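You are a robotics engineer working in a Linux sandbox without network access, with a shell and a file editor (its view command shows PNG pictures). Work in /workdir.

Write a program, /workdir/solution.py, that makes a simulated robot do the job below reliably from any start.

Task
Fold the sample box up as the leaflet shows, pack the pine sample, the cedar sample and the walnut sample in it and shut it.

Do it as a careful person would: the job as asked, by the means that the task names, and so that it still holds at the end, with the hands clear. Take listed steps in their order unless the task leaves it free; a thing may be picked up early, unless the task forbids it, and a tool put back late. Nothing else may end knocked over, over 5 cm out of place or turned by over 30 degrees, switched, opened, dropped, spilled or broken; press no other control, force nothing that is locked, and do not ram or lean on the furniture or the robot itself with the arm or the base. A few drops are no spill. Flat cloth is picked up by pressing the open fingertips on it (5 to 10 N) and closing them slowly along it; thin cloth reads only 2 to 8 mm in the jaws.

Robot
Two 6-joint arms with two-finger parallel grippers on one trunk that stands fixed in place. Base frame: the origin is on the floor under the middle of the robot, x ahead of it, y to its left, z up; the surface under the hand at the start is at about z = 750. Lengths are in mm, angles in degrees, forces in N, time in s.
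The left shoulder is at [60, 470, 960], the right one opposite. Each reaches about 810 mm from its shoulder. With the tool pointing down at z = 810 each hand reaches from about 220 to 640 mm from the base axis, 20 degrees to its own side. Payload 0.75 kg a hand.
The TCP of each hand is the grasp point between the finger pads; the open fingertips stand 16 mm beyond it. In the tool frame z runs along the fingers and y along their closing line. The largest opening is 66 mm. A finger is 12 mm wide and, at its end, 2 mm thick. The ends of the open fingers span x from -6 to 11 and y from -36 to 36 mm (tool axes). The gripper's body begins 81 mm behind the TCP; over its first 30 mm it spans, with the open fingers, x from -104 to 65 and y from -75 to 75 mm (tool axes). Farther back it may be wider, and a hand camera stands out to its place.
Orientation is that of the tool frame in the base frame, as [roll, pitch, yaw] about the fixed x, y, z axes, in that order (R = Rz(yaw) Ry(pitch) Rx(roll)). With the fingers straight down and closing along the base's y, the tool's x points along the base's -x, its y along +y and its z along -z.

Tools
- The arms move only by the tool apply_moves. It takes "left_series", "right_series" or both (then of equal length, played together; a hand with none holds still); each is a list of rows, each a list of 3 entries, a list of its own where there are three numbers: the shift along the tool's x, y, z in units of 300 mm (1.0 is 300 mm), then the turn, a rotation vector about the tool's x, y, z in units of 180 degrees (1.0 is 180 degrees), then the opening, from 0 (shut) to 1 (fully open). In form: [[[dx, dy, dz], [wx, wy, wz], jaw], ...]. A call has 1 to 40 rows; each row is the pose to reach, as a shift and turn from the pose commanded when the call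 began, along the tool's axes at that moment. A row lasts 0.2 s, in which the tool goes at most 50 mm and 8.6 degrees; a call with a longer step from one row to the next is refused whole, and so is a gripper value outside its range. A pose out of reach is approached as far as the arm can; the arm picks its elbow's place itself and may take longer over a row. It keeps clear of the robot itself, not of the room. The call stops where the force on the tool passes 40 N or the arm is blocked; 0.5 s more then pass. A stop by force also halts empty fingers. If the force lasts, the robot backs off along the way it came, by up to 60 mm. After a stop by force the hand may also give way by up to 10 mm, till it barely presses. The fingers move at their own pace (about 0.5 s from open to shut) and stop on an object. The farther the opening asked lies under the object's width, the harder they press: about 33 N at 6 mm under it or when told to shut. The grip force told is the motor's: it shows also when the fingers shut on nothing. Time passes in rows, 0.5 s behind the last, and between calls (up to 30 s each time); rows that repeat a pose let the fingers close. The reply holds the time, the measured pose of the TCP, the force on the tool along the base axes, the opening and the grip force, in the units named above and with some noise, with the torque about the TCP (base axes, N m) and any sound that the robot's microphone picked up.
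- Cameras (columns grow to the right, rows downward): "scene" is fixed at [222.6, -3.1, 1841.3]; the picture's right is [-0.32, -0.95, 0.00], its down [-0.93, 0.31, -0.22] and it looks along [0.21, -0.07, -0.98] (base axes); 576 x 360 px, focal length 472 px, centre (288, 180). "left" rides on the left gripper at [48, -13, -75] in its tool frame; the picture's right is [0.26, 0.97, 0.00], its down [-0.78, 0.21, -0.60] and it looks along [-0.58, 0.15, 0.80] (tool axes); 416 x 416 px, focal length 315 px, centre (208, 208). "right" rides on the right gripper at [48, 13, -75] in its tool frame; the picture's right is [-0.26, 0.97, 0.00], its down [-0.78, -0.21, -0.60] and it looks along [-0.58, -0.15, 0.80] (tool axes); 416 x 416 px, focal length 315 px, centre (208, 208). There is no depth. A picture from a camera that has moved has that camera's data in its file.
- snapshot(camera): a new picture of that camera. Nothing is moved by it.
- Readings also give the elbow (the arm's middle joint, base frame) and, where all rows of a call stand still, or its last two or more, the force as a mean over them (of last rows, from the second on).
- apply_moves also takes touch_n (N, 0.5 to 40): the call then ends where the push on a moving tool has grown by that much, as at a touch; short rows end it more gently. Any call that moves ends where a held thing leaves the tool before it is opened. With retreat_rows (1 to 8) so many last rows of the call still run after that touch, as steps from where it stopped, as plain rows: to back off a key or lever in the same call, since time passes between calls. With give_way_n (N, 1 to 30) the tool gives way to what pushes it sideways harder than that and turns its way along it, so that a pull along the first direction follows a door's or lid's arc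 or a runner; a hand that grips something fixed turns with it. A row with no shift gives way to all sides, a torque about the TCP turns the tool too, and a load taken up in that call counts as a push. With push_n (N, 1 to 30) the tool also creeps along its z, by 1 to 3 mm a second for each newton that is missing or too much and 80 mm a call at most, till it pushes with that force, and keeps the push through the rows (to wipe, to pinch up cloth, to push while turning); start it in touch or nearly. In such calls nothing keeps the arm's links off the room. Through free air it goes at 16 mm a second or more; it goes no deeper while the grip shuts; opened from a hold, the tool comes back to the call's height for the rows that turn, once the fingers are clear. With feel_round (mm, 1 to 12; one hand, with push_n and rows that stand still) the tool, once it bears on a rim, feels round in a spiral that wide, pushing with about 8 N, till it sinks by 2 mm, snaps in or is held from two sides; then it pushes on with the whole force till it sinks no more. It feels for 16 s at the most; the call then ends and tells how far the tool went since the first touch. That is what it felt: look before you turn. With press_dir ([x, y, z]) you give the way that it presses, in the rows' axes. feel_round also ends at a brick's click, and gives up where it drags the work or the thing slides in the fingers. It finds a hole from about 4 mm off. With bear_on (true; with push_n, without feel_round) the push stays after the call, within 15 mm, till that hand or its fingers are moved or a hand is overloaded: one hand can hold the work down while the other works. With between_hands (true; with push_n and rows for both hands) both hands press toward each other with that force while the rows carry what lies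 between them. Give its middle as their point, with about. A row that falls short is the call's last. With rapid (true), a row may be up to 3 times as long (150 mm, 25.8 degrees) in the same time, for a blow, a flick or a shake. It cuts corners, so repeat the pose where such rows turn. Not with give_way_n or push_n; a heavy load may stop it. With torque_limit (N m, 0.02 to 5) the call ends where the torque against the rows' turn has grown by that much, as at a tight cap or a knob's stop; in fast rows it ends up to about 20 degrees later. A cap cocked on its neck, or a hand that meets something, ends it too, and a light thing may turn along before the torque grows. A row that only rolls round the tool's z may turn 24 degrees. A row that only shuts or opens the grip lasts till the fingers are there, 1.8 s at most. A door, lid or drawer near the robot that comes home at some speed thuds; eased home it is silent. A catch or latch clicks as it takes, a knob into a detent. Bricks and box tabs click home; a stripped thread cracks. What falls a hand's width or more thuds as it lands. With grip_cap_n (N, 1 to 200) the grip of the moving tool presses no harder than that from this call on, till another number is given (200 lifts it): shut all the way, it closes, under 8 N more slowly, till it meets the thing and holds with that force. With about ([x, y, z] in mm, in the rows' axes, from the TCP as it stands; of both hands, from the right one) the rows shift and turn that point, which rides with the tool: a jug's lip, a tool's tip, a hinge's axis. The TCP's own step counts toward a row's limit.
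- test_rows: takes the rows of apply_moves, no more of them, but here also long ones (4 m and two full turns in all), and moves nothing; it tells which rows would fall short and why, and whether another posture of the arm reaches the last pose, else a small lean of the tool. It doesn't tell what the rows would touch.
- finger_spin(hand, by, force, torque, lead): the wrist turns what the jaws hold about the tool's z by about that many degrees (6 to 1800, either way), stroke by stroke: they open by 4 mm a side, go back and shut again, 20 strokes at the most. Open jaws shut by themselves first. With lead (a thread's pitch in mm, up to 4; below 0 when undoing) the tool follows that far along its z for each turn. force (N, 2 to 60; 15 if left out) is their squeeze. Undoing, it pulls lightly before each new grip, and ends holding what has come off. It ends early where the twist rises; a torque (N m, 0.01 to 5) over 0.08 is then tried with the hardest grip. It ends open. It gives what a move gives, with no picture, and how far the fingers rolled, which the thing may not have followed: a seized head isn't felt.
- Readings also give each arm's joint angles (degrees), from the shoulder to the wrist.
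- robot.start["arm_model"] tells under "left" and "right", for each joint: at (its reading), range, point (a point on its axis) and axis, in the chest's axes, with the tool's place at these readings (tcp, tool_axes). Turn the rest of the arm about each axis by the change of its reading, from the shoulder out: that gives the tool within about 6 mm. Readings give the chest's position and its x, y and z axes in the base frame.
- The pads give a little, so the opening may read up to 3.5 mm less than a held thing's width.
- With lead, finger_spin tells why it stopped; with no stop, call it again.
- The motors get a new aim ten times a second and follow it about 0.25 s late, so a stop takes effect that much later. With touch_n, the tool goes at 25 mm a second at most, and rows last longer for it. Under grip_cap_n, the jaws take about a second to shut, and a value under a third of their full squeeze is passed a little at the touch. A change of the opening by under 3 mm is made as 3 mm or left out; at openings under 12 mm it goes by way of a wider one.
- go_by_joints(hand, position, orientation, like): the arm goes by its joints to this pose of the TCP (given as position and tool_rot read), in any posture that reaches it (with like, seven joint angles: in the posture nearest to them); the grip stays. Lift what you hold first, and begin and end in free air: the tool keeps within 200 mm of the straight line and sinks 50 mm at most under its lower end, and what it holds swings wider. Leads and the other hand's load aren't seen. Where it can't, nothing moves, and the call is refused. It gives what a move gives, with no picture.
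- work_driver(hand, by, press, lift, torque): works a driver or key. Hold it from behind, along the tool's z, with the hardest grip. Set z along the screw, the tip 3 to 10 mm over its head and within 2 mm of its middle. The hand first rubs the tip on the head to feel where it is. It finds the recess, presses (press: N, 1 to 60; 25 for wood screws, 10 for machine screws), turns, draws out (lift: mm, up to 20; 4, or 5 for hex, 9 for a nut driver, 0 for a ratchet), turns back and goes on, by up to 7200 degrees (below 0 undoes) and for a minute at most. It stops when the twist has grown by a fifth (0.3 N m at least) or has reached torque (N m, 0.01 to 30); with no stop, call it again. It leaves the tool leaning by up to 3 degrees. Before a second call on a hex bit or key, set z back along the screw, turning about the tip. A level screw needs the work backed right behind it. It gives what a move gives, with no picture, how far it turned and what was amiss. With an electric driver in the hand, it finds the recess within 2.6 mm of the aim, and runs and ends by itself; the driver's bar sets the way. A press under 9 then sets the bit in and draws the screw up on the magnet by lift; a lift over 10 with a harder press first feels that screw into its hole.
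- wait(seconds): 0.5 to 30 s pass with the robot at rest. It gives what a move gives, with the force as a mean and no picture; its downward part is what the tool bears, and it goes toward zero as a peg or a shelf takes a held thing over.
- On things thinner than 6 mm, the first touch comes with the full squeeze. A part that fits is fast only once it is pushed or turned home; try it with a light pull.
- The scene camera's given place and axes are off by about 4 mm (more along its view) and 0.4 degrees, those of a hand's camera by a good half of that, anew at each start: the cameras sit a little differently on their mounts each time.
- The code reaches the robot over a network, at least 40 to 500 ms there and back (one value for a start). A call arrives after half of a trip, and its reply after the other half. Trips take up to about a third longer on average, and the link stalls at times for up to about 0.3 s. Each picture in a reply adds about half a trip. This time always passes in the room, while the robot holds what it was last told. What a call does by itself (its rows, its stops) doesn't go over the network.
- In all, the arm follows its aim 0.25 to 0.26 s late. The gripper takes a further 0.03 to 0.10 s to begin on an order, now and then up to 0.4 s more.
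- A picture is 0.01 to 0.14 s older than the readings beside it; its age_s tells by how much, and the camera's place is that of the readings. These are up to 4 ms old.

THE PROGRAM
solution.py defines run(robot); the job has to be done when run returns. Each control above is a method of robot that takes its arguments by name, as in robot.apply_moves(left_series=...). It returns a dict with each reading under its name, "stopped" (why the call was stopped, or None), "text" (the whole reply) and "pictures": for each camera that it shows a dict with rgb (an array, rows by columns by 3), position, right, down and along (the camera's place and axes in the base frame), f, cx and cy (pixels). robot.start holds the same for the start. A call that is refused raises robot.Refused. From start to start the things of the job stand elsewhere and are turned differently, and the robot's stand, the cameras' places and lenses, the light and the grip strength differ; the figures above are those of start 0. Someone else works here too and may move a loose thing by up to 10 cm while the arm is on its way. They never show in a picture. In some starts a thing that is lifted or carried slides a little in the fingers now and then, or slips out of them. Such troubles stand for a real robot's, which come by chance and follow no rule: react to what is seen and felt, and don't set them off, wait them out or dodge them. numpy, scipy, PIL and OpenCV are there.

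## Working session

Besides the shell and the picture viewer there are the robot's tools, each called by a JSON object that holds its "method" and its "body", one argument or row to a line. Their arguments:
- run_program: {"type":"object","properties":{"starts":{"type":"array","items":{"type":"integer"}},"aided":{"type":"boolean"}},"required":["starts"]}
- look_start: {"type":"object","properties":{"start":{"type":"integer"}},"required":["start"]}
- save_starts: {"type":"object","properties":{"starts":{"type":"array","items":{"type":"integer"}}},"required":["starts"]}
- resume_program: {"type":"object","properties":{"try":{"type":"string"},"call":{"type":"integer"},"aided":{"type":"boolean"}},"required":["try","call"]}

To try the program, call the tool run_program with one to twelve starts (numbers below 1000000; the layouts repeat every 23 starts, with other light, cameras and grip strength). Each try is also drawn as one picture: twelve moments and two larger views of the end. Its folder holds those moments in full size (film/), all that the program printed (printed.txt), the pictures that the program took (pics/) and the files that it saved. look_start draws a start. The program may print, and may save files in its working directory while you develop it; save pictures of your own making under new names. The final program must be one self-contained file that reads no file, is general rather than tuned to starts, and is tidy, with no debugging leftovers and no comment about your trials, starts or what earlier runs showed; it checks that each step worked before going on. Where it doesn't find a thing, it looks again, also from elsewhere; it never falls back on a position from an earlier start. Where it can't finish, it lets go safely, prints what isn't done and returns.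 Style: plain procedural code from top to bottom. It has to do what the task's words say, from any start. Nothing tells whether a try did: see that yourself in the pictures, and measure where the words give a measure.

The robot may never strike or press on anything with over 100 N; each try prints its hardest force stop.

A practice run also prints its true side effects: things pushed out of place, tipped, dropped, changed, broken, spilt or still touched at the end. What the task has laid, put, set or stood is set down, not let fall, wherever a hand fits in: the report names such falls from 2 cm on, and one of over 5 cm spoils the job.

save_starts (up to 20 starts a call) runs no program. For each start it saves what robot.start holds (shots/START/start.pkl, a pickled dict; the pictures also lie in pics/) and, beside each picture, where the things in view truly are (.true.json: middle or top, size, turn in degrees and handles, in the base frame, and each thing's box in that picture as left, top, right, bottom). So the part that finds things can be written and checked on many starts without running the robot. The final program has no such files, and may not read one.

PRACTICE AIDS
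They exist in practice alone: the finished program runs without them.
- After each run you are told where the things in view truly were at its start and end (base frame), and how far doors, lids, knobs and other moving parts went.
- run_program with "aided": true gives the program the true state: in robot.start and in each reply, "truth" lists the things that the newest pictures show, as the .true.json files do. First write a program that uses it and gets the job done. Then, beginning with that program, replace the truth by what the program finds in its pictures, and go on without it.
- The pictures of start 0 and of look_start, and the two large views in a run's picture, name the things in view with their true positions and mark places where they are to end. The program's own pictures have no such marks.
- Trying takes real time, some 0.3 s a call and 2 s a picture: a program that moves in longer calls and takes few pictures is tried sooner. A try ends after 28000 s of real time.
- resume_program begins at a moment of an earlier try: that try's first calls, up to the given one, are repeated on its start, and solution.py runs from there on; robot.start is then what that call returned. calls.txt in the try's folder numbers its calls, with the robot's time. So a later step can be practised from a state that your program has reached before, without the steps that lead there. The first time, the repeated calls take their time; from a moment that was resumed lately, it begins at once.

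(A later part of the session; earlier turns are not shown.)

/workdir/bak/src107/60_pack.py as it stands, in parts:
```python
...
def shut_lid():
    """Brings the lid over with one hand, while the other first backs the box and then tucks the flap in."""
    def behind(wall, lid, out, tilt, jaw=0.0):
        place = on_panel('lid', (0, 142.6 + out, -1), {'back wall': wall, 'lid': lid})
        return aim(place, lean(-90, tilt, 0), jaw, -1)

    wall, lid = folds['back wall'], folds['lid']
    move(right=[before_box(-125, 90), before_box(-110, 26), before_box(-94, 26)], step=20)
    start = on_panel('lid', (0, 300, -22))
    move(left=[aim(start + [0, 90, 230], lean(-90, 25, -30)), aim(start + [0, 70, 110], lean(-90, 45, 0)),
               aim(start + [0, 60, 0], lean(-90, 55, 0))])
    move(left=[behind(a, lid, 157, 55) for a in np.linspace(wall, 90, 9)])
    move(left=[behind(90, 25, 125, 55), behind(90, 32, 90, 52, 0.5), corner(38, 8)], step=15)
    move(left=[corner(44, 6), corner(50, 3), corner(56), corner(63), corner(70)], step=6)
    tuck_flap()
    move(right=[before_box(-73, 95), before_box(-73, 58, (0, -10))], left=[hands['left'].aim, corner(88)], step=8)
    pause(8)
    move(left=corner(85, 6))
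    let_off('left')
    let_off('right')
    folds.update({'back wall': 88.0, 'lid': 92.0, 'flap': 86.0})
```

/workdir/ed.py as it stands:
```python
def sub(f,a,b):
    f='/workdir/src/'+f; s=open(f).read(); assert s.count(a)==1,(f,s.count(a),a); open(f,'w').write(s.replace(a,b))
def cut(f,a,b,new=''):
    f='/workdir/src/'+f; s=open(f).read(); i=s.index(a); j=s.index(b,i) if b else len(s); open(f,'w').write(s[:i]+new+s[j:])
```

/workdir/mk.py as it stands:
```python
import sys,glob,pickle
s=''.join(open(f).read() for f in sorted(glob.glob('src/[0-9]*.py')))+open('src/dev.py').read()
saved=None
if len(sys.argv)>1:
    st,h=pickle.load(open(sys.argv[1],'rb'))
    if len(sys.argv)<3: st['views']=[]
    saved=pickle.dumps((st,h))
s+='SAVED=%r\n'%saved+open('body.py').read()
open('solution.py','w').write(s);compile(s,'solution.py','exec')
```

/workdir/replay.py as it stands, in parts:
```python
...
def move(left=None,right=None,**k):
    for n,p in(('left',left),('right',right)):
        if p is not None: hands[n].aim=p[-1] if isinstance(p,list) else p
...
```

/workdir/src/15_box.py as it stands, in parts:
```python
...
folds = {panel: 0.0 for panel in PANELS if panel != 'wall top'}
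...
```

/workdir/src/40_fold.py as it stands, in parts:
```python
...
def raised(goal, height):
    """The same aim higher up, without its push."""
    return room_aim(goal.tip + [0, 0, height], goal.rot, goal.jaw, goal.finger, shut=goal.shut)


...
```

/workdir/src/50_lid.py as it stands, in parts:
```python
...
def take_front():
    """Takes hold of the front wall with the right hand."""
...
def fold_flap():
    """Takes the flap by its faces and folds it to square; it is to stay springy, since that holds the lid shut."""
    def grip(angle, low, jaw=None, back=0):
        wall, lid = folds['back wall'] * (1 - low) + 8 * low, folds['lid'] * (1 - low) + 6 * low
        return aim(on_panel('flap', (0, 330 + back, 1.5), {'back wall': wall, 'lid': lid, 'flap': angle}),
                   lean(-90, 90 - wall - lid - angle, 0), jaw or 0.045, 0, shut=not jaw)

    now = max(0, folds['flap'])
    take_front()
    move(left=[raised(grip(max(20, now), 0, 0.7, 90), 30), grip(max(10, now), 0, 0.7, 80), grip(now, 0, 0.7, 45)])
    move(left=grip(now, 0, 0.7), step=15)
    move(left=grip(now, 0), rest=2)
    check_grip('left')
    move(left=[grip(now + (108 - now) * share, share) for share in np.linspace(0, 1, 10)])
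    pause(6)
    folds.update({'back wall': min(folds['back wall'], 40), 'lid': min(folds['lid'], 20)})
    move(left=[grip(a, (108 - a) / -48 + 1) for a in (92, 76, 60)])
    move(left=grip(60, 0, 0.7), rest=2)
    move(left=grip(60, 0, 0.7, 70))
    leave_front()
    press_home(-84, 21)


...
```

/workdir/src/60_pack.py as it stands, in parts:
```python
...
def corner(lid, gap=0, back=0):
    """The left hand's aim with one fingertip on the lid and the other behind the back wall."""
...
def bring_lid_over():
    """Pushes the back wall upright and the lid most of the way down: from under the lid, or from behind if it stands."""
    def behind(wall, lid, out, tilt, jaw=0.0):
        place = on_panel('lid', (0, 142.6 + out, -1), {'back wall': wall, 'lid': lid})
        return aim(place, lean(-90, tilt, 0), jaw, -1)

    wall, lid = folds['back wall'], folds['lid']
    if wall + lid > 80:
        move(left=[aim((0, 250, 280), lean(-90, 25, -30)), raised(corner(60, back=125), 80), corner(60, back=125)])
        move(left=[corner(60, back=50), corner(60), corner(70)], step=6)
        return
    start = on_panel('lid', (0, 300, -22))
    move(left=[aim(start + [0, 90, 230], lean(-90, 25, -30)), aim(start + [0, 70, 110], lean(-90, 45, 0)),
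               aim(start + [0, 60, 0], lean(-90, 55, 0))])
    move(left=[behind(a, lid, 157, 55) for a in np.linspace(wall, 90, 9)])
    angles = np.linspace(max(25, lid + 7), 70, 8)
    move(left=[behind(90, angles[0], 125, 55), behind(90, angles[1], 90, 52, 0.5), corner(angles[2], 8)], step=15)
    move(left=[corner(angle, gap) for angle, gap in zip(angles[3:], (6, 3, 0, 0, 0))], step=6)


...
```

{"method": "resume_program", "body": {
  "try": "107_start520",
  "call": 403,
  "aided": true
}}

```text
start 520: the program ran to its end; ended at 1027 s after 94 calls; force stops 2, the hardest at 48 N; side effects: none; picture: runs/112_start520/film.png
truly, at the start (base frame, mm): sample box middle [453.0, 42.0, 751.0], turned 19.0 degrees; pine sample middle [371.0, -297.0, 763.0], turned -70.0 degrees; sample box inside top [452.0, 44.0, 753.0], turned 19.0 degrees; cedar sample middle [467.0, -294.0, 763.0], turned -62.0 degrees; walnut sample middle [588.0, -279.0, 763.0], turned -114.0 degrees; sample box left side middle [346.0, 6.0, 751.0], turned to 0.0 degrees (shut 90.0, open 0.0); sample box left back ear middle [309.0, 117.0, 751.0], turned to 0.0 degrees (shut 90.0, open 0.0); sample box left front ear middle [384.0, -105.0, 751.0], turned to -0.0 degrees (shut 90.0, open 0.0); sample box back wall middle [415.0, 153.0, 751.0], turned to -0.0 degrees (shut 90.0, open 0.0); sample box left lid wing middle [281.0, 230.0, 751.0], turned to 0.0 degrees (shut 90.0, open 0.0); sample box front wall middle [490.0, -69.0, 751.0], turned to -0.0 degrees (shut 90.0, open 0.0); sample box wall top middle [499.0, -96.0, 751.0], turned to -0.0 degrees (shut 90.0, open 0.0); sample box inner wall middle [509.0, -123.0, 751.0], turned to 0.0 degrees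 (shut 90.0, open 0.0); sample box lid middle [379.0, 259.0, 751.0], turned to 0.0 degrees (shut 90.0, open 0.0); sample box right side middle [559.0, 78.0, 751.0], turned to 0.0 degrees (shut 90.0, open 0.0); sample box right back ear middle [521.0, 189.0, 751.0], turned to 0.0 degrees (shut 90.0, open 0.0)
truly, at the end (base frame, mm): sample box middle [398.0, 48.0, 751.0], turned 0.0 degrees; pine sample middle [446.0, 46.0, 766.0], turned -87.0 degrees; sample box inside top [398.0, 49.0, 753.0], turned 0.0 degrees; cedar sample middle [346.0, 50.0, 766.0], turned -93.0 degrees; walnut sample middle [397.0, 49.0, 766.0], turned -91.0 degrees; sample box lid flap middle [398.0, 321.0, 888.0], turned to 61.6 degrees (shut 90.0, open 0.0); sample box wall top middle [398.0, -41.0, 803.0], turned to 86.1 degrees (shut 90.0, open 0.0); sample box front wall middle [398.0, -44.0, 777.0], turned to 89.4 degrees (shut 90.0, open 0.0); sample box inner wall middle [398.0, -37.0, 778.0], turned to 93.0 degrees (shut 90.0, open 0.0); sample box left front ear middle [340.0, -41.0, 778.0], turned to 89.6 degrees (shut 90.0, open 0.0); sample box left lid wing middle [314.0, 248.0, 831.0], turned to 86.1 degrees (shut 90.0, open 0.0); sample box lid middle [398.0, 257.0, 813.0], turned to 30.3 degrees (shut 90.0, open 0.0); sample box right side middle [485.0, 48.0, 777.0], turned to 89.0 degrees (shut 90.0, open 0.0); sample box left side middle [311.0, 48.0, 777.0], turned to 89.0 degrees (shut 90.0, open 0.0); sample box right lid wing middle [481.0, 248.0, 831.0], turned to 86.1 degrees (shut 90.0, open 0.0); sample box right back ear middle [456.0, 133.0, 777.0], turned to 96.6 degrees (shut 90.0, open 0.0)
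truly, parts that move: sample box left side turns from 90 (shut) to 0 (open) degrees: 0 at the start, 0 to 90 on the way, 89 at the end; sample box left back ear turns from 90 (shut) to 0 (open) degrees: 0 at the start, 0 to 99.8 on the way, 93.5 at the end; sample box left front ear turns from 90 (shut) to 0 (open) degrees: -0 at the start, -0 to 89.6 on the way, 89.6 at the end; sample box back wall turns from 90 (shut) to 0 (open) degrees: -0 at the start, -0 to 90.6 on the way, 8.5 at the end; sample box left lid wing turns from 90 (shut) to 0 (open) degrees: 0 at the start, 0 to 88.4 on the way, 86.1 at the end; sample box front wall turns from 90 (shut) to 0 (open) degrees: -0 at the start, -0 to 90.5 on the way, 89.4 at the end; sample box wall top turns from 90 (shut) to 0 (open) degrees: -0 at the start, -0 to 88.4 on the way, 86.1 at the end; sample box inner wall turns from 90 (shut) to 0 (open) degrees: 0 at the start, 0 to 95 on the way, 93 at the end
420 [397.4  47.1   0.2] [54, 50, 0] [49.4, 55.6, -4.0, 88.0, 88.2]
shutting the lid: a pose is out of the left arm's reach
428 [397.3  49.2   0.1] [55, 49, 0] [49.1, 55.3, -4.0, 88.0, 88.2]
shutting the lid: a pose is out of the left arm's reach
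438 [397.3  51.1   0. ] [54, 49, 0] [np.float64(48.8), 55.1, -4.0, 88.0, 88.2]
461 [395.8  52.5   0.1] [13, 29, 60] [np.float64(10.5), 31.3, 56.4, 88.0, 88.2]
473 [396.2  41.7  -0. ] [12, 27, 60] [np.float64(9.0), 29.9, 56.4, 88.0, 88.2]
#477 983s bring_lid_over | l [2 7 212] e[1.6 -50.8 122.1] F[-3 3 2] 5 w21.5/0 stopped in row 5 (left hand): the force on the tool passed its limit at 44 N (the readings are from after the stop); the commanded pose is now the mea
shutting the lid: a move was stopped: stopped in row 5 (left hand): the force on the tool passed its limit at 44 N (the readings are from after the stop); the commanded pose is now the measured one
485 [396.2  44.1   0.1] [9, 30, 60] [np.float64(8.6), 30.3, 61.6, 87.1, 87.1]
#489 1014s bring_lid_over | l [2 3 211] e[2.4 -54.4 122.2] F[-3 2 2] 4 w21.3/0 stopped in row 6 (left hand): the force on the tool passed its limit at 48 N (the readings are from after the stop); the commanded pose is now the mea
shutting the lid: a move was stopped: stopped in row 6 (left hand): the force on the tool passed its limit at 48 N (the readings are from after the stop); the commanded pose is now the measured one
497 [397.8  46.4   0.2] [8, 30, 60] [np.float64(8.2), 30.3, 61.6, 86.1, 86.1]
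FAILED 497 ['job', 'shut_box', 'work'] Trouble('shutting the lid did not work')
```

```bash
cd /workdir && python3 - <<'E'
from ed import *
sub('60_pack.py',"""    angles = np.linspace(max(25, lid + 7), 70, 8)
    move(left=[behind(90, angles[0], 125, 55), behind(90, angles[1], 90, 52, 0.5), corner(angles[2], 8)], step=15)
    move(left=[corner(angle, gap) for angle, gap in zip(angles[3:], (6, 3, 0, 0, 0))], step=6)
""","""    move(left=[behind(90, 25, 125, 55), behind(90, 32, 90, 52, 0.5), corner(38, 8)], step=15)
    move(left=[corner(44, 6), corner(50, 3), corner(56), corner(63), corner(70)], step=6)
""")
sub('50_lid.py',"""    \"\"\"Takes the flap by its faces and folds it to square; it is to stay springy, since that holds the lid shut.\"\"\"
    def grip(angle, low, jaw=None, back=0):
        wall, lid = folds['back wall'] * (1 - low) + 8 * low, folds['lid'] * (1 - low) + 6 * low
""","""    \"\"\"Takes the flap by its faces and folds it to square; it is to stay springy, since that holds the lid shut.

    The lid is laid back meanwhile, and the more so the farther its crease is set.
    \"\"\"
    def grip(angle, low, jaw=None, back=0):
        wall, lid = folds['back wall'] * (1 - low) + (14 - laid) * low, folds['lid'] * (1 - low) + laid * low
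""")
sub('50_lid.py',"""    now = max(0, folds['flap'])
    take_front()
    move(left=[raised(grip(max(20, now), 0, 0.7, 90), 30), grip(max(10, now), 0, 0.7, 80), grip(now, 0, 0.7, 45)])
""","""    now, laid = max(0, folds['flap']), min(6, 30 - folds['lid'])
    steep = max(now, min(20, 90 - folds['back wall'] - folds['lid']))
    take_front()
    move(left=[raised(grip(steep, 0, 0.7, 90), 30), grip(max(steep / 2, now), 0, 0.7, 80), grip(now, 0, 0.7, 45)])
""")
E
python3 mk.py runs/107_start520/state_403.pkl
```

```text
(no output)
```

{"method": "resume_program", "body": {
  "try": "107_start520",
  "call": 403,
  "aided": true
}}

```text
start 520: the program ran to its end; ended at 1062 s after 106 calls; force stops 4, the hardest at 50 N; side effects: none; picture: runs/113_start520/film.png
truly, at the start (base frame, mm): sample box middle [453.0, 42.0, 751.0], turned 19.0 degrees; pine sample middle [371.0, -297.0, 763.0], turned -70.0 degrees; sample box inside top [452.0, 44.0, 753.0], turned 19.0 degrees; cedar sample middle [467.0, -294.0, 763.0], turned -62.0 degrees; walnut sample middle [588.0, -279.0, 763.0], turned -114.0 degrees; sample box left side middle [346.0, 6.0, 751.0], turned to 0.0 degrees (shut 90.0, open 0.0); sample box left back ear middle [309.0, 117.0, 751.0], turned to 0.0 degrees (shut 90.0, open 0.0); sample box left front ear middle [384.0, -105.0, 751.0], turned to -0.0 degrees (shut 90.0, open 0.0); sample box back wall middle [415.0, 153.0, 751.0], turned to -0.0 degrees (shut 90.0, open 0.0); sample box left lid wing middle [281.0, 230.0, 751.0], turned to 0.0 degrees (shut 90.0, open 0.0); sample box front wall middle [490.0, -69.0, 751.0], turned to -0.0 degrees (shut 90.0, open 0.0); sample box wall top middle [499.0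, -96.0, 751.0], turned to -0.0 degrees (shut 90.0, open 0.0); sample box inner wall middle [509.0, -123.0, 751.0], turned to 0.0 degrees (shut 90.0, open 0.0); sample box lid middle [379.0, 259.0, 751.0], turned to 0.0 degrees (shut 90.0, open 0.0); sample box right side middle [559.0, 78.0, 751.0], turned to 0.0 degrees (shut 90.0, open 0.0); sample box right back ear middle [521.0, 189.0, 751.0], turned to 0.0 degrees (shut 90.0, open 0.0)
truly, at the end (base frame, mm): sample box middle [392.0, 47.0, 751.0], turned 0.0 degrees; pine sample middle [440.0, 48.0, 766.0], turned -87.0 degrees; sample box inside top [392.0, 48.0, 753.0], turned 0.0 degrees; cedar sample middle [341.0, 50.0, 766.0], turned -92.0 degrees; walnut sample middle [391.0, 50.0, 766.0], turned -90.0 degrees; sample box lid flap middle [391.0, 284.0, 922.0], turned to 54.8 degrees (shut 90.0, open 0.0); sample box wall top middle [393.0, -42.0, 803.0], turned to 87.9 degrees (shut 90.0, open 0.0); sample box front wall middle [393.0, -45.0, 777.0], turned to 89.4 degrees (shut 90.0, open 0.0); sample box inner wall middle [393.0, -38.0, 778.0], turned to 91.3 degrees (shut 90.0, open 0.0); sample box left lid wing middle [308.0, 225.0, 846.0], turned to 87.6 degrees (shut 90.0, open 0.0); sample box lid middle [391.0, 239.0, 832.0], turned to 41.8 degrees (shut 90.0, open 0.0); sample box right lid wing middle [474.0, 226.0, 846.0], turned to 88.0 degrees (shut 90.0, open 0.0); sample box right side middle [479.0, 47.0, 777.0], turned to 90.0 degrees (shut 90.0, open 0.0); sample box left side middle [306.0, 46.0, 777.0], turned to 89.9 degrees (shut 90.0, open 0.0); sample box right back ear middle [450.0, 132.0, 777.0], turned to 96.6 degrees (shut 90.0, open 0.0); sample box left back ear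 middle [334.0, 133.0, 777.0], turned to 93.5 degrees (shut 90.0, open 0.0)
truly, parts that move: sample box left side turns from 90 (shut) to 0 (open) degrees: 0 at the start, 0 to 90 on the way, 89.9 at the end; sample box left back ear turns from 90 (shut) to 0 (open) degrees: 0 at the start, 0 to 99.3 on the way, 93.5 at the end; sample box left front ear turns from 90 (shut) to 0 (open) degrees: -0 at the start, -0 to -0 on the way, -0 at the end; sample box back wall turns from 90 (shut) to 0 (open) degrees: -0 at the start, -0 to 90.6 on the way, 11.4 at the end; sample box left lid wing turns from 90 (shut) to 0 (open) degrees: 0 at the start, 0 to 88.4 on the way, 87.6 at the end; sample box front wall turns from 90 (shut) to 0 (open) degrees: -0 at the start, -0 to 90.1 on the way, 89.4 at the end; sample box wall top turns from 90 (shut) to 0 (open) degrees: -0 at the start, -0 to 89.1 on the way, 87.9 at the end; sample box inner wall turns from 90 (shut) to 0 (open) degrees: 0 at the start, 0 to 91.5 on the way, 91.3 at the end
420 [396.5  47.6  -0. ] [54, 50, 0] [49.5, 55.3, -2.5, 88.3, 89.0]
443 [396.6  48.5  -0.2] [15, 33, 60] [np.float64(10.4), 37.0, 54.7, 88.3, 88.9]
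#447 925s bring_lid_over | l [1 23 209] e[1. -39.5 114.6] F[-3 2 2] 4 w31.8/0 stopped in row 6 (left hand): the force on the tool passed its limit at 50 N (the readings are from after the stop); the commanded pose is now the mea
shutting the lid: a move was stopped: stopped in row 6 (left hand): the force on the tool passed its limit at 50 N (the readings are from after the stop); the commanded pose is now the measured one
457 [397.   50.9   0. ] [17, 33, 60] [np.float64(11.3), 40.6, 54.7, 87.8, 88.3]
#461 960s bring_lid_over | l [2 23 208] e[1.7 -39.8 114.3] F[-4 3 3] 5 w31.9/0 stopped in row 7 (left hand): the force on the tool passed its limit at 47 N (the readings are from after the stop); the commanded pose is now the mea
shutting the lid: a move was stopped: stopped in row 7 (left hand): the force on the tool passed its limit at 47 N (the readings are from after the stop); the commanded pose is now the measured one
471 [397.1  53.8   0.2] [18, 33, 60] [np.float64(11.7), 41.4, 54.7, 87.8, 88.1]
483 [393.2  40.4   0.3] [17, 33, 60] [np.float64(10.9), 40.6, 54.7, 87.8, 88.1]
#487 1014s bring_lid_over | l [1 23 208] e[1.2 -39.1 114.2] F[-2 2 2] 4 w31.9/0 stopped in row 6 (left hand): the force on the tool passed its limit at 46 N (the readings are from after the stop); the commanded pose is now the mea
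shutting the lid: a move was stopped: stopped in row 6 (left hand): the force on the tool passed its limit at 46 N (the readings are from after the stop); the commanded pose is now the measured one
497 [392.8  42.5   0.5] [25, 25, 60] [np.float64(11.7), 41.4, 54.7, 87.8, 88.0]
#501 1049s bring_lid_over | l [-1 17 218] e[-0.7 -44.9 123.6] F[-2 2 3] 4 w31.8/0 stopped in row 6 (left hand): the force on the tool passed its limit at 45 N (the readings are from after the stop); the commanded pose is now the mea
shutting the lid: a move was stopped: stopped in row 6 (left hand): the force on the tool passed its limit at 45 N (the readings are from after the stop); the commanded pose is now the measured one
509 [392.9  44.9   0.7] [16, 37, 60] [np.float64(12.1), 41.8, 54.8, 87.6, 88.0]
FAILED 509 ['job', 'shut_box', 'work'] Trouble('shutting the lid did not work')
```

```bash
cd /workdir && ls && wc -l src/* && cat src/50_lid.py && cat src/70_run.py
```

```text
bak
bench.py
body.py
ed.py
fin.py
kin.py
lib0.py
mk.py
mont.py
off.py
ov.py
p.sh
pics
rect.py
replay.py
runs
shots
showlog.py
showrec.py
sim.py
solution.py
src
start0
tmp
trk.py
vis.py
  316 src/10_arm.py
   46 src/15_box.py
  185 src/20_see.py
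  306 src/25_track.py
  100 src/30_cal.py
  242 src/40_fold.py
  113 src/50_lid.py
   92 src/55_find.py
  187 src/60_pack.py
  147 src/70_run.py
  128 src/dev.py
 1862 total


def front_grip(tip=0, jaw=None, box=None, height=0, press=10):
    """The right hand's aim for holding the front wall, with the box tipped forward about that wall's foot."""
    tipped, foot = turn('x', tip), np.array([0, -93, 0])
    return aim(foot + tipped @ [0, 5, 20 + height], tipped @ turn('x', height / 8) @ lean(0, 12, 0), jaw or 0.12, 0,
               (0, 0, 0 if jaw else -press), not jaw, box)


def take_front():
    """Takes hold of the front wall with the right hand."""
    move(right=front_grip(jaw=0.5, height=50))
    move(right=front_grip(jaw=0.5), step=20)
    settle('right')
    move(right=front_grip(), rest=2)
    check_grip('right')


def leave_front():
    move(right=front_grip(press=0))
    move(right=front_grip(jaw=0.5), rest=2)
    move(right=front_grip(jaw=0.5, height=50))


def raise_lid():
    """Tips the box forward, gets a finger under the lid and pushes it up with the back wall."""
    rot = lean(-90, 45, -90)

    def behind(angle, radius=245):
        return aim((0, *([91.5, 4] + ray(angle)[0] * radius)), rot)

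    def over(angle):
        return aim(on_panel('lid', (0, 295, -2), {'back wall': 90, 'lid': angle}), rot)

    take_front()
    move(left=[aim((0, 375, 60), rot), aim((0, 375, 7), rot)])
    move(right=[front_grip(a) for a in (4, 8)], rest=2)
    move(left=[behind(1), behind(8)], step=12)
    move(left=[behind(a) for a in (14, 20)], right=[front_grip(4), front_grip()])
    move(left=[behind(a) for a in range(28, 85, 8)] + [over(a) for a in range(5, 41, 5)])
    pause(5)
    move(left=[over(a) for a in (30, 20, 10)] + [behind(a) for a in range(84, 45, -8)] + [behind(45, 300)])
    move(left=behind(60, 380))
    leave_front()


def wing_grip(side, angle, rise, slant, jaw=None, back=0):
    """The left hand's aim for holding the far (1) or near (-1) wing by its faces, from the lid's free end."""
    wing = 'far wing' if side == 1 else 'near wing'
    angles = {**folds, wing: angle, 'back wall': folds['back wall'] + rise}
    z = -np.array([side * np.sin(np.radians(slant)), np.cos(np.radians(slant)), 0])
    x = np.cross(z, [0, 0, 1])
    rot = panel_frame(wing, angles)[1] @ np.array([x, np.cross(z, x), z]).T
    return aim(on_panel(wing, [side * 116.6, 272 + back, 1.5], angles), rot, jaw or 0.045, shut=not jaw)


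def fold_wing(side):
    """Takes a wing by its faces and twists it in so far that it springs back to square."""
    rise = (58 if side == 1 else 50) - folds['back wall'] - folds['lid']
    now = folds[SIDES[side] + ' wing']

    def grip(angle, jaw=None, back=0):
        return wing_grip(side, angle, rise * (angle - now) / (150 - now), 30 if side == 1 else 27, jaw, back)

    take_front()
    move(left=[raised(grip(max(45, now), 0.6, 130), 30), grip(max(45, now), 0.6, 110), grip(now, 0.6, 50)])
    move(left=grip(now, 0.6), step=15)
    settle('left')
    move(left=grip(now), rest=2)
    check_grip('left')
    move(left=[grip(a) for a in np.linspace(now, 155, 20)[1:]])
    pause(6)
    move(left=[grip(135), grip(110)])
    move(left=grip(100, 0.5), rest=2)
    move(left=grip(95, 0.5, 50), step=15)
    move(left=grip(70, 0.5, 130))
    leave_front()


def fold_flap():
    """Takes the flap by its faces and folds it to square; it is to stay springy, since that holds the lid shut.

    The lid is laid back meanwhile, and the more so the farther its crease is set.
    """
    def grip(angle, low, jaw=None, back=0):
        wall, lid = folds['back wall'] * (1 - low) + (14 - laid) * low, folds['lid'] * (1 - low) + laid * low
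        return aim(on_panel('flap', (0, 330 + back, 1.5), {'back wall': wall, 'lid': lid, 'flap': angle}),
                   lean(-90, 90 - wall - lid - angle, 0), jaw or 0.045, 0, shut=not jaw)

    now, laid = max(0, folds['flap']), min(6, 30 - folds['lid'])
    steep = max(now, min(20, 90 - folds['back wall'] - folds['lid']))
    take_front()
    move(left=[raised(grip(steep, 0, 0.7, 90), 30), grip(max(steep / 2, now), 0, 0.7, 80), grip(now, 0, 0.7, 45)])
    move(left=grip(now, 0, 0.7), step=15)
    move(left=grip(now, 0), rest=2)
    check_grip('left')
    move(left=[grip(now + (108 - now) * share, share) for share in np.linspace(0, 1, 10)])
    pause(6)
    folds.update({'back wall': min(folds['back wall'], 40), 'lid': min(folds['lid'], 20)})
    move(left=[grip(a, (108 - a) / -48 + 1) for a in (92, 76, 60)])
    move(left=grip(60, 0, 0.7), rest=2)
    move(left=grip(60, 0, 0.7, 70))
    leave_front()
    press_home(-84, 21)


def shift_box(new):
    """Takes the box by its front wall and draws it to a new place."""
    take_front()
    move(right=[front_grip(press=1), front_grip(box=new, press=1)], step=12, swing=3)
    move(right=front_grip(box=new))
    state.box = np.array(new, float)
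    leave_front()


# ---------------------------------------------------------------- the job

def back_off():
    """Lets go, draws the fingers back along their length and lifts them."""
    state.carrying = False
    low = [name for name, hand in hands.items() if tip_now(hand)[2] < 200]
    for name in low * 3:
        if name in low:
            hand = hands[name]
            adopt_aim(hand)
            tip, rot, jaw = hand.aim.tip, hand.aim.rot, state.reply[name + '_width'] / OPENING
            jaw = min(1, jaw + 0.2 * hand.aim.shut)
            back = [room_aim(tip - rot[:, 2] * 45 + [0, 0, up], rot, jaw) for up in (0, 70)]
            try:
                move(**{name: room_aim(tip, rot, jaw)}, rest=2, grip_cap_n=200)
                move(**{name: back}, step=12)
                low.remove(name)
            except Trouble as trouble:
                print('backing off: %s' % trouble)


def work(what, done, step, place, *guesses, tries=5):
    """Does a step, and looks at what came of it, until it is done."""
    for _ in range(tries):
        if done():
            return
        state.step = what  # dev
        try:
            if place is not None:
                place_box(place)
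            step()
        except Trouble as trouble:
            print('%s: %s' % (what, trouble))
            back_off()
        look(*guesses)
    if not done():
        raise Trouble('%s did not work' % what)


def set_up():
    for name in hands:
        travel(name, aside(name))
    for _ in range(3):
        find_blank()
        if calibrate():
            look()
            return
        for hand in hands.values():
            hand.offset, hand.mount = np.zeros(6), np.zeros(6)
            adopt_aim(hand)
    raise Trouble('the pictures of the flat box did not agree')


def fold_tray():
    for side, name in SIDES.items():
        wall, ears = name + ' side', ['%s %s ear' % (name, end) for end in ENDS.values()]
        work('raising the ' + wall, lambda: folds[wall] > 79, lambda: fold_side(side), TRAY_PLACE,
             spread({wall: range(0, 131, 3)}), *[spread({ear: range(-60, 16, 3)}) for ear in ears])
    for end in ENDS:
        for side in (-1, 1):
            wall, ear = SIDES[side] + ' side', '%s %s ear' % (SIDES[side], ENDS[end])
            work('folding the ' + ear, lambda: folds[ear] > 76, lambda: fold_ear(side, end), TRAY_PLACE,
                 spread({wall: range(45, 111, 3)}), spread({ear: range(-60, 161, 3)}))
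    work('raising the front wall', lambda: folds['front wall'] > 33, raise_front, TRAY_PLACE,
         spread({'front wall': range(0, 91, 5), 'inner wall': range(0, 46, 5)}))
    state.clicks = 0
    work('locking the front wall', is_locked, lock_front, TRAY_PLACE,
         spread({'front wall': range(30, 96, 5), 'inner wall': range(15, 91, 5)}))
    state.fixed = ['far side', 'near side', 'far front ear', 'near front ear', 'front wall', 'inner wall']
    folds.update(dict.fromkeys(state.fixed, 90.0))


def is_locked():
    """The front wall is locked when both tabs have clicked, or when it stays rolled in without a hand."""
    return state.clicks > 1 or min(folds['front wall'], folds['inner wall']) > 85


def fold_lid():
    wall = {'back wall': range(0, 65, 3)}
    work('raising the lid', lambda: folds['back wall'] > 25, raise_lid, TRAY_PLACE,
         spread({**wall, 'lid': range(0, 37, 4)}))
    state.fixed.append('lid')
    for side, name in SIDES.items():
        wing = name + ' wing'
        work('folding the ' + wing, lambda: folds[wing] > 82, lambda: fold_wing(side), WING_PLACES[side],
             spread({**wall, wing: (0, 88), 'flap': (-20, 0)}), spread({wing: range(-8, 121, 4)}),
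             spread({'flap': range(-32, 33, 4)}))
    work('folding the flap', lambda: folds['flap'] > 42, fold_flap, PACK_PLACE,
         spread({**wall, 'flap': (-20, 0, 30, 58)}), spread({'flap': range(-32, 101, 4)}))


def is_packed(wood):
    """Whether a sample lies in its part of the box, clear of where the wings and the flap come down."""
    piece = find_sample(wood)
    if piece.perch is not None:
        return False
    middle, reach = in_box_frame(piece)
    log('packed', wood, middle, reach, piece.scale)
    return abs(middle[0] - 1.2 * SLOTS[wood]) < 16 and np.all(np.abs(middle - [0, 6]) + reach < [79, 80])


def pack_samples():
    """Packs one sample after another, and then makes sure that all three still lie in their places."""
    for wood, slot in [*SLOTS.items()] * 2:
        work('packing the %s sample' % wood, lambda: is_packed(wood), lambda: pack(find_sample(wood), slot), PACK_PLACE,
             tries=9)


def is_level():
    """Whether the lid lies level, judged by the slope at which its print looks the same to both hands' cameras."""
    face = np.stack([*np.meshgrid(np.arange(-76.0, 77), np.arange(150.0, 310)), np.zeros((160, 153))], -1)
    slopes, matches = np.arange(-10, 30, 0.5), []
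    for slope in slopes:
        points, prints = on_panel('lid', face, {'back wall': 88, 'lid': 92 - slope}), []
        for view in state.views:
            light = np.float32(sample(view.light, project(view, camera_of(view), points)))
            prints.append(cv2.GaussianBlur(light, (0, 0), 1) - cv2.GaussianBlur(light, (0, 0), 5))
        matches.append(cv2.matchTemplate(prints[0], prints[1][:, 5:-5], cv2.TM_CCORR_NORMED).max())
    log('level', max(matches), slopes[np.argmax(matches)])
    return max(matches) > 0.6 and slopes[np.argmax(matches)] < 3


def shut_box():
    state.fixed = [panel for panel in folds if panel not in ('back wall', 'lid')]
    lid = spread({'back wall': range(4, 96, 6), 'lid': range(8, 96, 6), 'flap': (0, 60, 86)})
    work('shutting the lid', lambda: folds['back wall'] + folds['lid'] > 162 and folds['flap'] > 35, shut_lid,
         PACK_PLACE, lid, tries=6)
    work('pressing the lid home', is_level, lambda: press_home(-72, 12), None, lid)


def run(robot):
    state.robot, state.reply = robot, robot.start
    for name in ('left', 'right'):
        hands[name] = make_hand(name, robot.start)
        adopt_pose(hands[name])
    stages = [('finding the blank', set_up), ('folding the tray', fold_tray), ('folding the lid', fold_lid),
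              ('packing the samples', pack_samples), ('shutting the box', shut_box)]
    for index, (_, stage) in enumerate(stages):
        try:
            stage()
        except Trouble as trouble:
            back_off()
            print('Stopped, as %s. Not done: %s.' % (trouble, ', '.join(what for what, _ in stages[index:])))
            return
    print('The box is folded, packed and shut.')
```

```bash
cd /workdir && cat body.py && cat mk.py && cat fin.py && cat ed.py && cat tmp/shut.py && cat tmp/chk.py
```

```text
def job():
    state.verbose=False
    for n in hands: adopt_pose(hands[n]); travel(n,view_poses(0)[n])
    real=tuck_flap; L=look
    def bad():
        globals()['tuck_flap']=real
        move(right=[before_box(-125, 26), before_box(-130, 105)], step=20); move(left=corner(84),step=4)
    def lk(*g):
        L(*g); T={}
        for c,p,r,t in LAST: T.update(things({'truth':t or []}))
        print(state.calls,state.box,[round(folds[k]) for k in('back wall','lid','flap')],[T.get(k,{}).get('now') for k in('back wall','lid','lid flap','left lid wing','right lid wing')])
    R=record
    def rec(*a): LAST[:]=SHOTS; R(*a)
    LAST=[]
    globals().update(tuck_flap=bad,look=lk,record=rec)
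    shut_box()
import sys,glob,pickle
s=''.join(open(f).read() for f in sorted(glob.glob('src/[0-9]*.py')))+open('src/dev.py').read()
saved=None
if len(sys.argv)>1:
    st,h=pickle.load(open(sys.argv[1],'rb'))
    if len(sys.argv)<3: st['views']=[]
    saved=pickle.dumps((st,h))
s+='SAVED=%r\n'%saved+open('body.py').read()
open('solution.py','w').write(s);compile(s,'solution.py','exec')
import glob,re
s=''.join(open(f).read() for f in sorted(glob.glob('src/[0-9]*.py')))
s=''.join(l for l in s.splitlines(True) if not re.match(r'\s*(log|trace|record)\(',l) and '# dev' not in l)
compile(s,'solution.py','exec'); open('solution.py','w').write(s)
for i,l in enumerate(s.split('\n'),1):
    if len(l)>124: print('long',i,len(l))
for n in re.findall(r'^def (\w+)',s,re.M)+re.findall(r'^([A-Z_]+) =',s,re.M):
    if len(re.findall(r'\b%s\b'%n,s))<2: print('unused',n)
print(s.count('\n'),'lines')
def sub(f,a,b):
    f='/workdir/src/'+f; s=open(f).read(); assert s.count(a)==1,(f,s.count(a),a); open(f,'w').write(s.replace(a,b))
def cut(f,a,b,new=''):
    f='/workdir/src/'+f; s=open(f).read(); i=s.index(a); j=s.index(b,i) if b else len(s); open(f,'w').write(s[:i]+new+s[j:])
def job():
    state.verbose=False
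    for n in hands: adopt_pose(hands[n]); travel(n,view_poses(0)[n])
    real=move
    def spy(**k):
        real(**k)
        y,z=tip_now(hands['left'],-1)[1:]-[91.5,52.6]
        if z>60 or y>0: return
        T=things(state.robot.snapshot(camera='scene')); g=lambda k:T.get(k,{}).get('now')
        if not g('lid flap') or not g('back wall'): T.update(things(state.robot.snapshot(camera='right')))
        if g('lid') and g('lid flap'):
            a={'back wall':g('back wall'),'lid':g('lid'),'flap':g('lid flap')}
            print('est %.0f true %.0f %.0f %.0f'%(lid_angle(),*a.values()),'tip',on_panel('flap',(0,358.5,0),a)[1:].round(),'r',tip_now(hands['right']).round(),'l',tip_now(hands['left'],-1).round(),'Fl %.0f'%np.linalg.norm(state.reply['left_force']))
    globals()['move']=spy
    state.fixed = [panel for panel in folds if panel not in ('back wall', 'lid')]
    pass
    shut_lid()
    globals()['move']=real
import sys,glob,json,numpy as np
from PIL import Image,ImageDraw
cols=[]
for run in sys.argv[1:]:
    L=sorted(glob.glob('runs/%s/pics/*left.png'%run)); R=sorted(glob.glob('runs/%s/pics/*right.png'%run))
    num=lambda f:int(f.split('/')[-1][:3])
    looks=[r for r in R if any(0<num(r)-num(l)<=2 for l in L)]
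    ims=[Image.open(f).convert('RGB').crop((90,50,330,330)) for f in looks[-3:]]
    ImageDraw.Draw(ims[0]).text((3,3),run,fill=(0,255,255)); cols.append(np.vstack([np.array(i) for i in ims]))
Image.fromarray(np.hstack(cols)).save('tmp/a.png')
```

```bash
cd /workdir && cat src/60_pack.py && diff -r bak/src107 src
```

```text
def inside(x, y, z, jaw=None, push=0):
    """The right hand's aim over the box's floor; without a jaw it holds a sample."""
    return aim((x, y, z), lean(90, 20, 90), jaw or 0.56, push=(0, 0, -push), shut=not jaw)


def sample_grip(piece, z, jaw=None, back=0):
    """The right hand's aim for taking a sample across its width."""
    heading = (piece.yaw + 40) % 180 - 40
    tip = [*piece.place - ray(heading)[0] * back, TABLE + z]
    return room_aim(tip, lean(heading, 20, heading), jaw or 0.56, shut=not jaw)


def take_sample(piece, floor):
    """Looks at a sample again from close above it, and grips it. floor is the height on which it lies."""
    move(right=[sample_grip(piece, 130, 0.9, 50), sample_grip(piece, 46 + 6 * floor, 0.9, 25 + 5 * floor)], step=25)
    settle('right')
    seen = see_close(piece, 26 + floor)
    record('close')
    log('close', seen.place - piece.place, seen.yaw - piece.yaw, seen.scale)
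    if seen.labelled and seen.wood != piece.wood:
        raise Trouble('the %s sample lies where the %s sample was thought to be' % (seen.wood, piece.wood))
    piece.place, piece.yaw = seen.place, seen.yaw
    jaw = 0.72 if floor else 0.85
    move(right=sample_grip(piece, 36 + floor, jaw), step=15)
    settle('right')
    move(right=sample_grip(piece, 15 + floor, jaw), step=10)
    move(right=sample_grip(piece, 15 + floor), rest=2)
    if not 33 < state.reply['right_width'] < 40:
        raise Trouble('the %s sample was missed' % piece.wood)


def held_offset(piece):
    """How far the sample that hangs lengthwise over the box has slid along in the fingers; it may have tipped, too."""
    if state.reply['right_width'] < 30:
        raise Trouble('the %s sample was lost' % piece.wood)
    view, tip = take_view('right'), tip_now(hands['right'])
    record('held')
    yaw = -90 if (piece.yaw + 40) % 360 > 180 else 90
    for pitch in (0, 12, -12, 24, -24):
        for seen in samples_in(view, 10, (tip, turn('x', pitch))):
            if np.all(np.abs(seen.place) < [10, 40]) and abs(seen.yaw - yaw) < 20:
                log('held', seen.place, seen.scale, pitch)
                return seen.place[1]
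    return 0


def lay_flat(x, y, z):
    """Takes a sample off the front wall and presses it down flat, on the side to which it leans."""
    spot = 4 if y > -95 else -175
    move(right=[inside(x, y - 20, z + 70, 0.85), inside(x, y - 8, z + 25, 0.85)], step=20)
    settle('right')
    move(right=inside(x, y, z, 0.85), step=10)
    move(right=inside(x, y, z), rest=2)
    if state.reply['right_width'] < 20:
        state.wall_clear = True
        raise Trouble('nothing lies on the front wall')
    move(right=[inside(x, y, z + 12), inside(x, spot, z + 12)], step=12)
    move(right=[inside(x, spot, 45), inside(x, spot, 16, push=8)], step=5, rest=2)
    move(right=inside(x, spot, 18))
    move(right=inside(x, spot, 18, 0.7), rest=2)
    move(right=[inside(x, spot, 38, 0.7), inside(x, spot - 10, 100, 0.8)], step=15)


def draw_in(x, y):
    """Draws a sample away from a side wall, with the fingertips pressed on its top."""
    inward = x - np.sign(x) * 24
    move(right=[inside(inward, y, 90, 0.1), inside(x, y, 38, 0.1)], step=20)
    settle('right')
    move(right=[inside(x, y, 29, 0.1, push=8), inside(inward, y, 29, 0.1, push=8)], step=3, rest=1)
    move(right=[inside(inward, y, 38, 0.1), inside(inward, -10, 100, 0.6)], step=15)


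def pack(piece, slot):
    """Takes a sample and sets it down lengthwise in the box, slot mm beyond the middle."""
    if piece.perch is not None:
        lay_flat(*piece.perch)
        return
    middle, reach = in_box_frame(piece)
    in_box = np.abs(middle).max() < 80
    if in_box and abs(middle[0]) + reach[0] > 75 and reach[0] < 30:
        draw_in(*middle)
        return
    if in_box:
        slot *= 1.25
    elif slot == 0:
        make_room()
    take_sample(piece, 3 if in_box else 0)
    state.carrying, state.wall_clear = True, False
    move(right=[sample_grip(piece, 21), sample_grip(piece, 52)], step=12)
    clear = in_box_frame(piece)[0][1] < -190
    move(right=[inside(slot, -170, 84) if clear else sample_grip(piece, 84), inside(slot, 4, 84)], step=20)
    y = 4 - held_offset(piece)
    move(right=inside(slot, y, 50), step=20)
    settle('right')
    move(right=[inside(slot, y, 25), inside(slot, y, 18, push=3)], step=8, rest=1)
    state.carrying = False
    move(right=inside(slot, y, 18))
    move(right=inside(slot, y, 18, 0.7), rest=2)
    move(right=[inside(slot, y, 38, 0.7), inside(slot * 0.9, y - 4, 48, 0.85), inside(slot * 0.9, -10, 100, 0.85)],
         step=15)


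def make_room():
    """Spreads the two outer samples with the backs of the fingers."""
    move(right=[inside(0, 4, 70, 0.1), inside(0, 4, 19, 0.1)], step=20)
    move(right=[inside(0, 4, 19, jaw) for jaw in np.linspace(0.2, 0.66, 5)], rest=1)
    move(right=[inside(0, 4, 36, 0.55), inside(0, -10, 100, 0.6)], step=20)


def corner(lid, gap=0, back=0):
    """The left hand's aim with one fingertip on the lid and the other behind the back wall."""
    rear = np.array([0, 94 + gap, 41])
    line = on_panel('lid', [(0, 142.6 + out, -1) for out in np.arange(20, 80, 0.25)], {'back wall': 90, 'lid': lid})
    upper = line[np.abs(np.linalg.norm(line - rear, axis=1) - OPENING).argmin()]
    tilt = np.degrees(np.arctan2(upper[2] - rear[2], rear[1] - upper[1]))
    return aim(upper + [0, back, -back / 8], lean(-90, tilt, 0), 1.0, -1)


def lid_angle():
    """How far the lid is folded, told by the left fingertip that bears on it."""
    y, z = tip_now(hands['left'], -1)[1:] - [91.5, 52.6]
    return np.degrees(np.arctan2(-y, z) + 2 / np.hypot(y, z))


def before_box(y, z, push=(0, 0)):
    """The right hand's aim with its fingers pointing at the box's front."""
    return aim((0, y, z), lean(90, 50, 90), 0.8, push=(0, *push))


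def tuck_flap():
    """Holds the flap in while the lid is lowered step by step, until the flap is well down behind the front wall."""
    def on_flap(lid, flap=112, gap=0):
        out = np.interp(lid, [76, 82], [30, 17])
        _, y, z = on_panel('flap', (0, 316 + out, -gap), {'back wall': 90, 'lid': lid, 'flap': flap})
        return before_box(y, z, (np.interp(flap, [60, 100], [0, 3]), 0))

    order, lid = 70, lid_angle()
    move(right=[before_box(-125, 26), before_box(-130, 105), on_flap(lid, 60, 13)], step=20)
    move(right=[on_flap(lid, flap) for flap in (60, 78, 96, 112)], step=6)
    settle('right', within=2, tries=2)
    while lid_angle() < 80:
        lid = lid_angle()
        if order > lid + 11:
            raise Trouble('the flap did not go in')
        more = min(5, 82.5 - lid)
        order += more
        move(right=on_flap(lid + more), left=corner(order), step=3)
    move(right=[before_box(-110, 65), before_box(-110, 90)], step=10)


def bring_lid_over():
    """Pushes the back wall upright and the lid most of the way down: from under the lid, or from behind if it stands."""
    def behind(wall, lid, out, tilt, jaw=0.0):
        place = on_panel('lid', (0, 142.6 + out, -1), {'back wall': wall, 'lid': lid})
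        return aim(place, lean(-90, tilt, 0), jaw, -1)

    wall, lid = folds['back wall'], folds['lid']
    if wall + lid > 80:
        move(left=[aim((0, 250, 280), lean(-90, 25, -30)), raised(corner(60, back=125), 80), corner(60, back=125)])
        move(left=[corner(60, back=50), corner(60), corner(70)], step=6)
        return
    start = on_panel('lid', (0, 300, -22))
    move(left=[aim(start + [0, 90, 230], lean(-90, 25, -30)), aim(start + [0, 70, 110], lean(-90, 45, 0)),
               aim(start + [0, 60, 0], lean(-90, 55, 0))])
    move(left=[behind(a, lid, 157, 55) for a in np.linspace(wall, 90, 9)])
    move(left=[behind(90, 25, 125, 55), behind(90, 32, 90, 52, 0.5), corner(38, 8)], step=15)
    move(left=[corner(44, 6), corner(50, 3), corner(56), corner(63), corner(70)], step=6)


def shut_lid():
    """Brings the lid over with one hand, while the other first backs the box and then tucks the flap in."""
    if folds['flap'] < 35:
        if folds['back wall'] + folds['lid'] > 135:
            raise Trouble('the flap sticks out')
        fold_flap()
        return
    move(right=[before_box(-125, 90), before_box(-110, 26), before_box(-94, 26)], step=20)
    bring_lid_over()
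    tuck_flap()
    move(right=[before_box(-73, 95), before_box(-73, 58, (0, -10))], left=[hands['left'].aim, corner(88)], step=8)
    pause(8)
    move(left=corner(85, 6))
    let_off('left')
    let_off('right')
    folds.update({'back wall': 88.0, 'lid': 92.0, 'flap': 86.0})
diff -r bak/src107/50_lid.py src/50_lid.py
81c81,84
<     """Takes the flap by its faces and folds it to square; it is to stay springy, since that holds the lid shut."""
---
>     """Takes the flap by its faces and folds it to square; it is to stay springy, since that holds the lid shut.
> 
>     The lid is laid back meanwhile, and the more so the farther its crease is set.
>     """
83c86
<         wall, lid = folds['back wall'] * (1 - low) + 8 * low, folds['lid'] * (1 - low) + 6 * low
---
>         wall, lid = folds['back wall'] * (1 - low) + (14 - laid) * low, folds['lid'] * (1 - low) + laid * low
87c90,91
<     now = max(0, folds['flap'])
---
>     now, laid = max(0, folds['flap']), min(6, 30 - folds['lid'])
>     steep = max(now, min(20, 90 - folds['back wall'] - folds['lid']))
89c93
<     move(left=[raised(grip(max(20, now), 0, 0.7, 90), 30), grip(max(10, now), 0, 0.7, 80), grip(now, 0, 0.7, 45)])
---
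>     move(left=[raised(grip(steep, 0, 0.7, 90), 30), grip(max(steep / 2, now), 0, 0.7, 80), grip(now, 0, 0.7, 45)])
94a99
>     folds.update({'back wall': min(folds['back wall'], 40), 'lid': min(folds['lid'], 20)})
diff -r bak/src107/60_pack.py src/60_pack.py
112c112
< def corner(lid, gap=0):
---
> def corner(lid, gap=0, back=0):
117c117,118
<     return aim(upper, lean(-90, np.degrees(np.arctan2(upper[2] - rear[2], rear[1] - upper[1])), 0), 1.0, -1)
---
>     tilt = np.degrees(np.arctan2(upper[2] - rear[2], rear[1] - upper[1]))
>     return aim(upper + [0, back, -back / 8], lean(-90, tilt, 0), 1.0, -1)
123c124
<     return np.degrees(np.arctan2(-y, z))
---
>     return np.degrees(np.arctan2(-y, z) + 2 / np.hypot(y, z))
134c135
<         out = np.interp(lid, [75, 81], [25, 15])
---
>         out = np.interp(lid, [76, 82], [30, 17])
142c143
<     while lid_angle() < 79:
---
>     while lid_angle() < 80:
144c145
<         if order > lid + 13:
---
>         if order > lid + 11:
146c147
<         more = min(6, 81.5 - lid)
---
>         more = min(5, 82.5 - lid)
152,153c153,154
< def shut_lid():
<     """Brings the lid over with one hand, while the other first backs the box and then tucks the flap in."""
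---
> def bring_lid_over():
>     """Pushes the back wall upright and the lid most of the way down: from under the lid, or from behind if it stands."""
159c160,163
<     move(right=[before_box(-125, 90), before_box(-110, 26), before_box(-94, 26)], step=20)
---
>     if wall + lid > 80:
>         move(left=[aim((0, 250, 280), lean(-90, 25, -30)), raised(corner(60, back=125), 80), corner(60, back=125)])
>         move(left=[corner(60, back=50), corner(60), corner(70)], step=6)
>         return
165a170,180
> 
> 
> def shut_lid():
>     """Brings the lid over with one hand, while the other first backs the box and then tucks the flap in."""
>     if folds['flap'] < 35:
>         if folds['back wall'] + folds['lid'] > 135:
>             raise Trouble('the flap sticks out')
>         fold_flap()
>         return
>     move(right=[before_box(-125, 90), before_box(-110, 26), before_box(-94, 26)], step=20)
>     bring_lid_over()
diff -r bak/src107/70_run.py src/70_run.py
127,128c127,129
<     lid = spread({'back wall': range(4, 96, 6), 'lid': range(8, 96, 6), 'flap': (60, 86)})
<     work('shutting the lid', lambda: folds['back wall'] + folds['lid'] > 162, shut_lid, PACK_PLACE, lid)
---
>     lid = spread({'back wall': range(4, 96, 6), 'lid': range(8, 96, 6), 'flap': (0, 60, 86)})
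>     work('shutting the lid', lambda: folds['back wall'] + folds['lid'] > 162 and folds['flap'] > 35, shut_lid,
>          PACK_PLACE, lid, tries=6)
```

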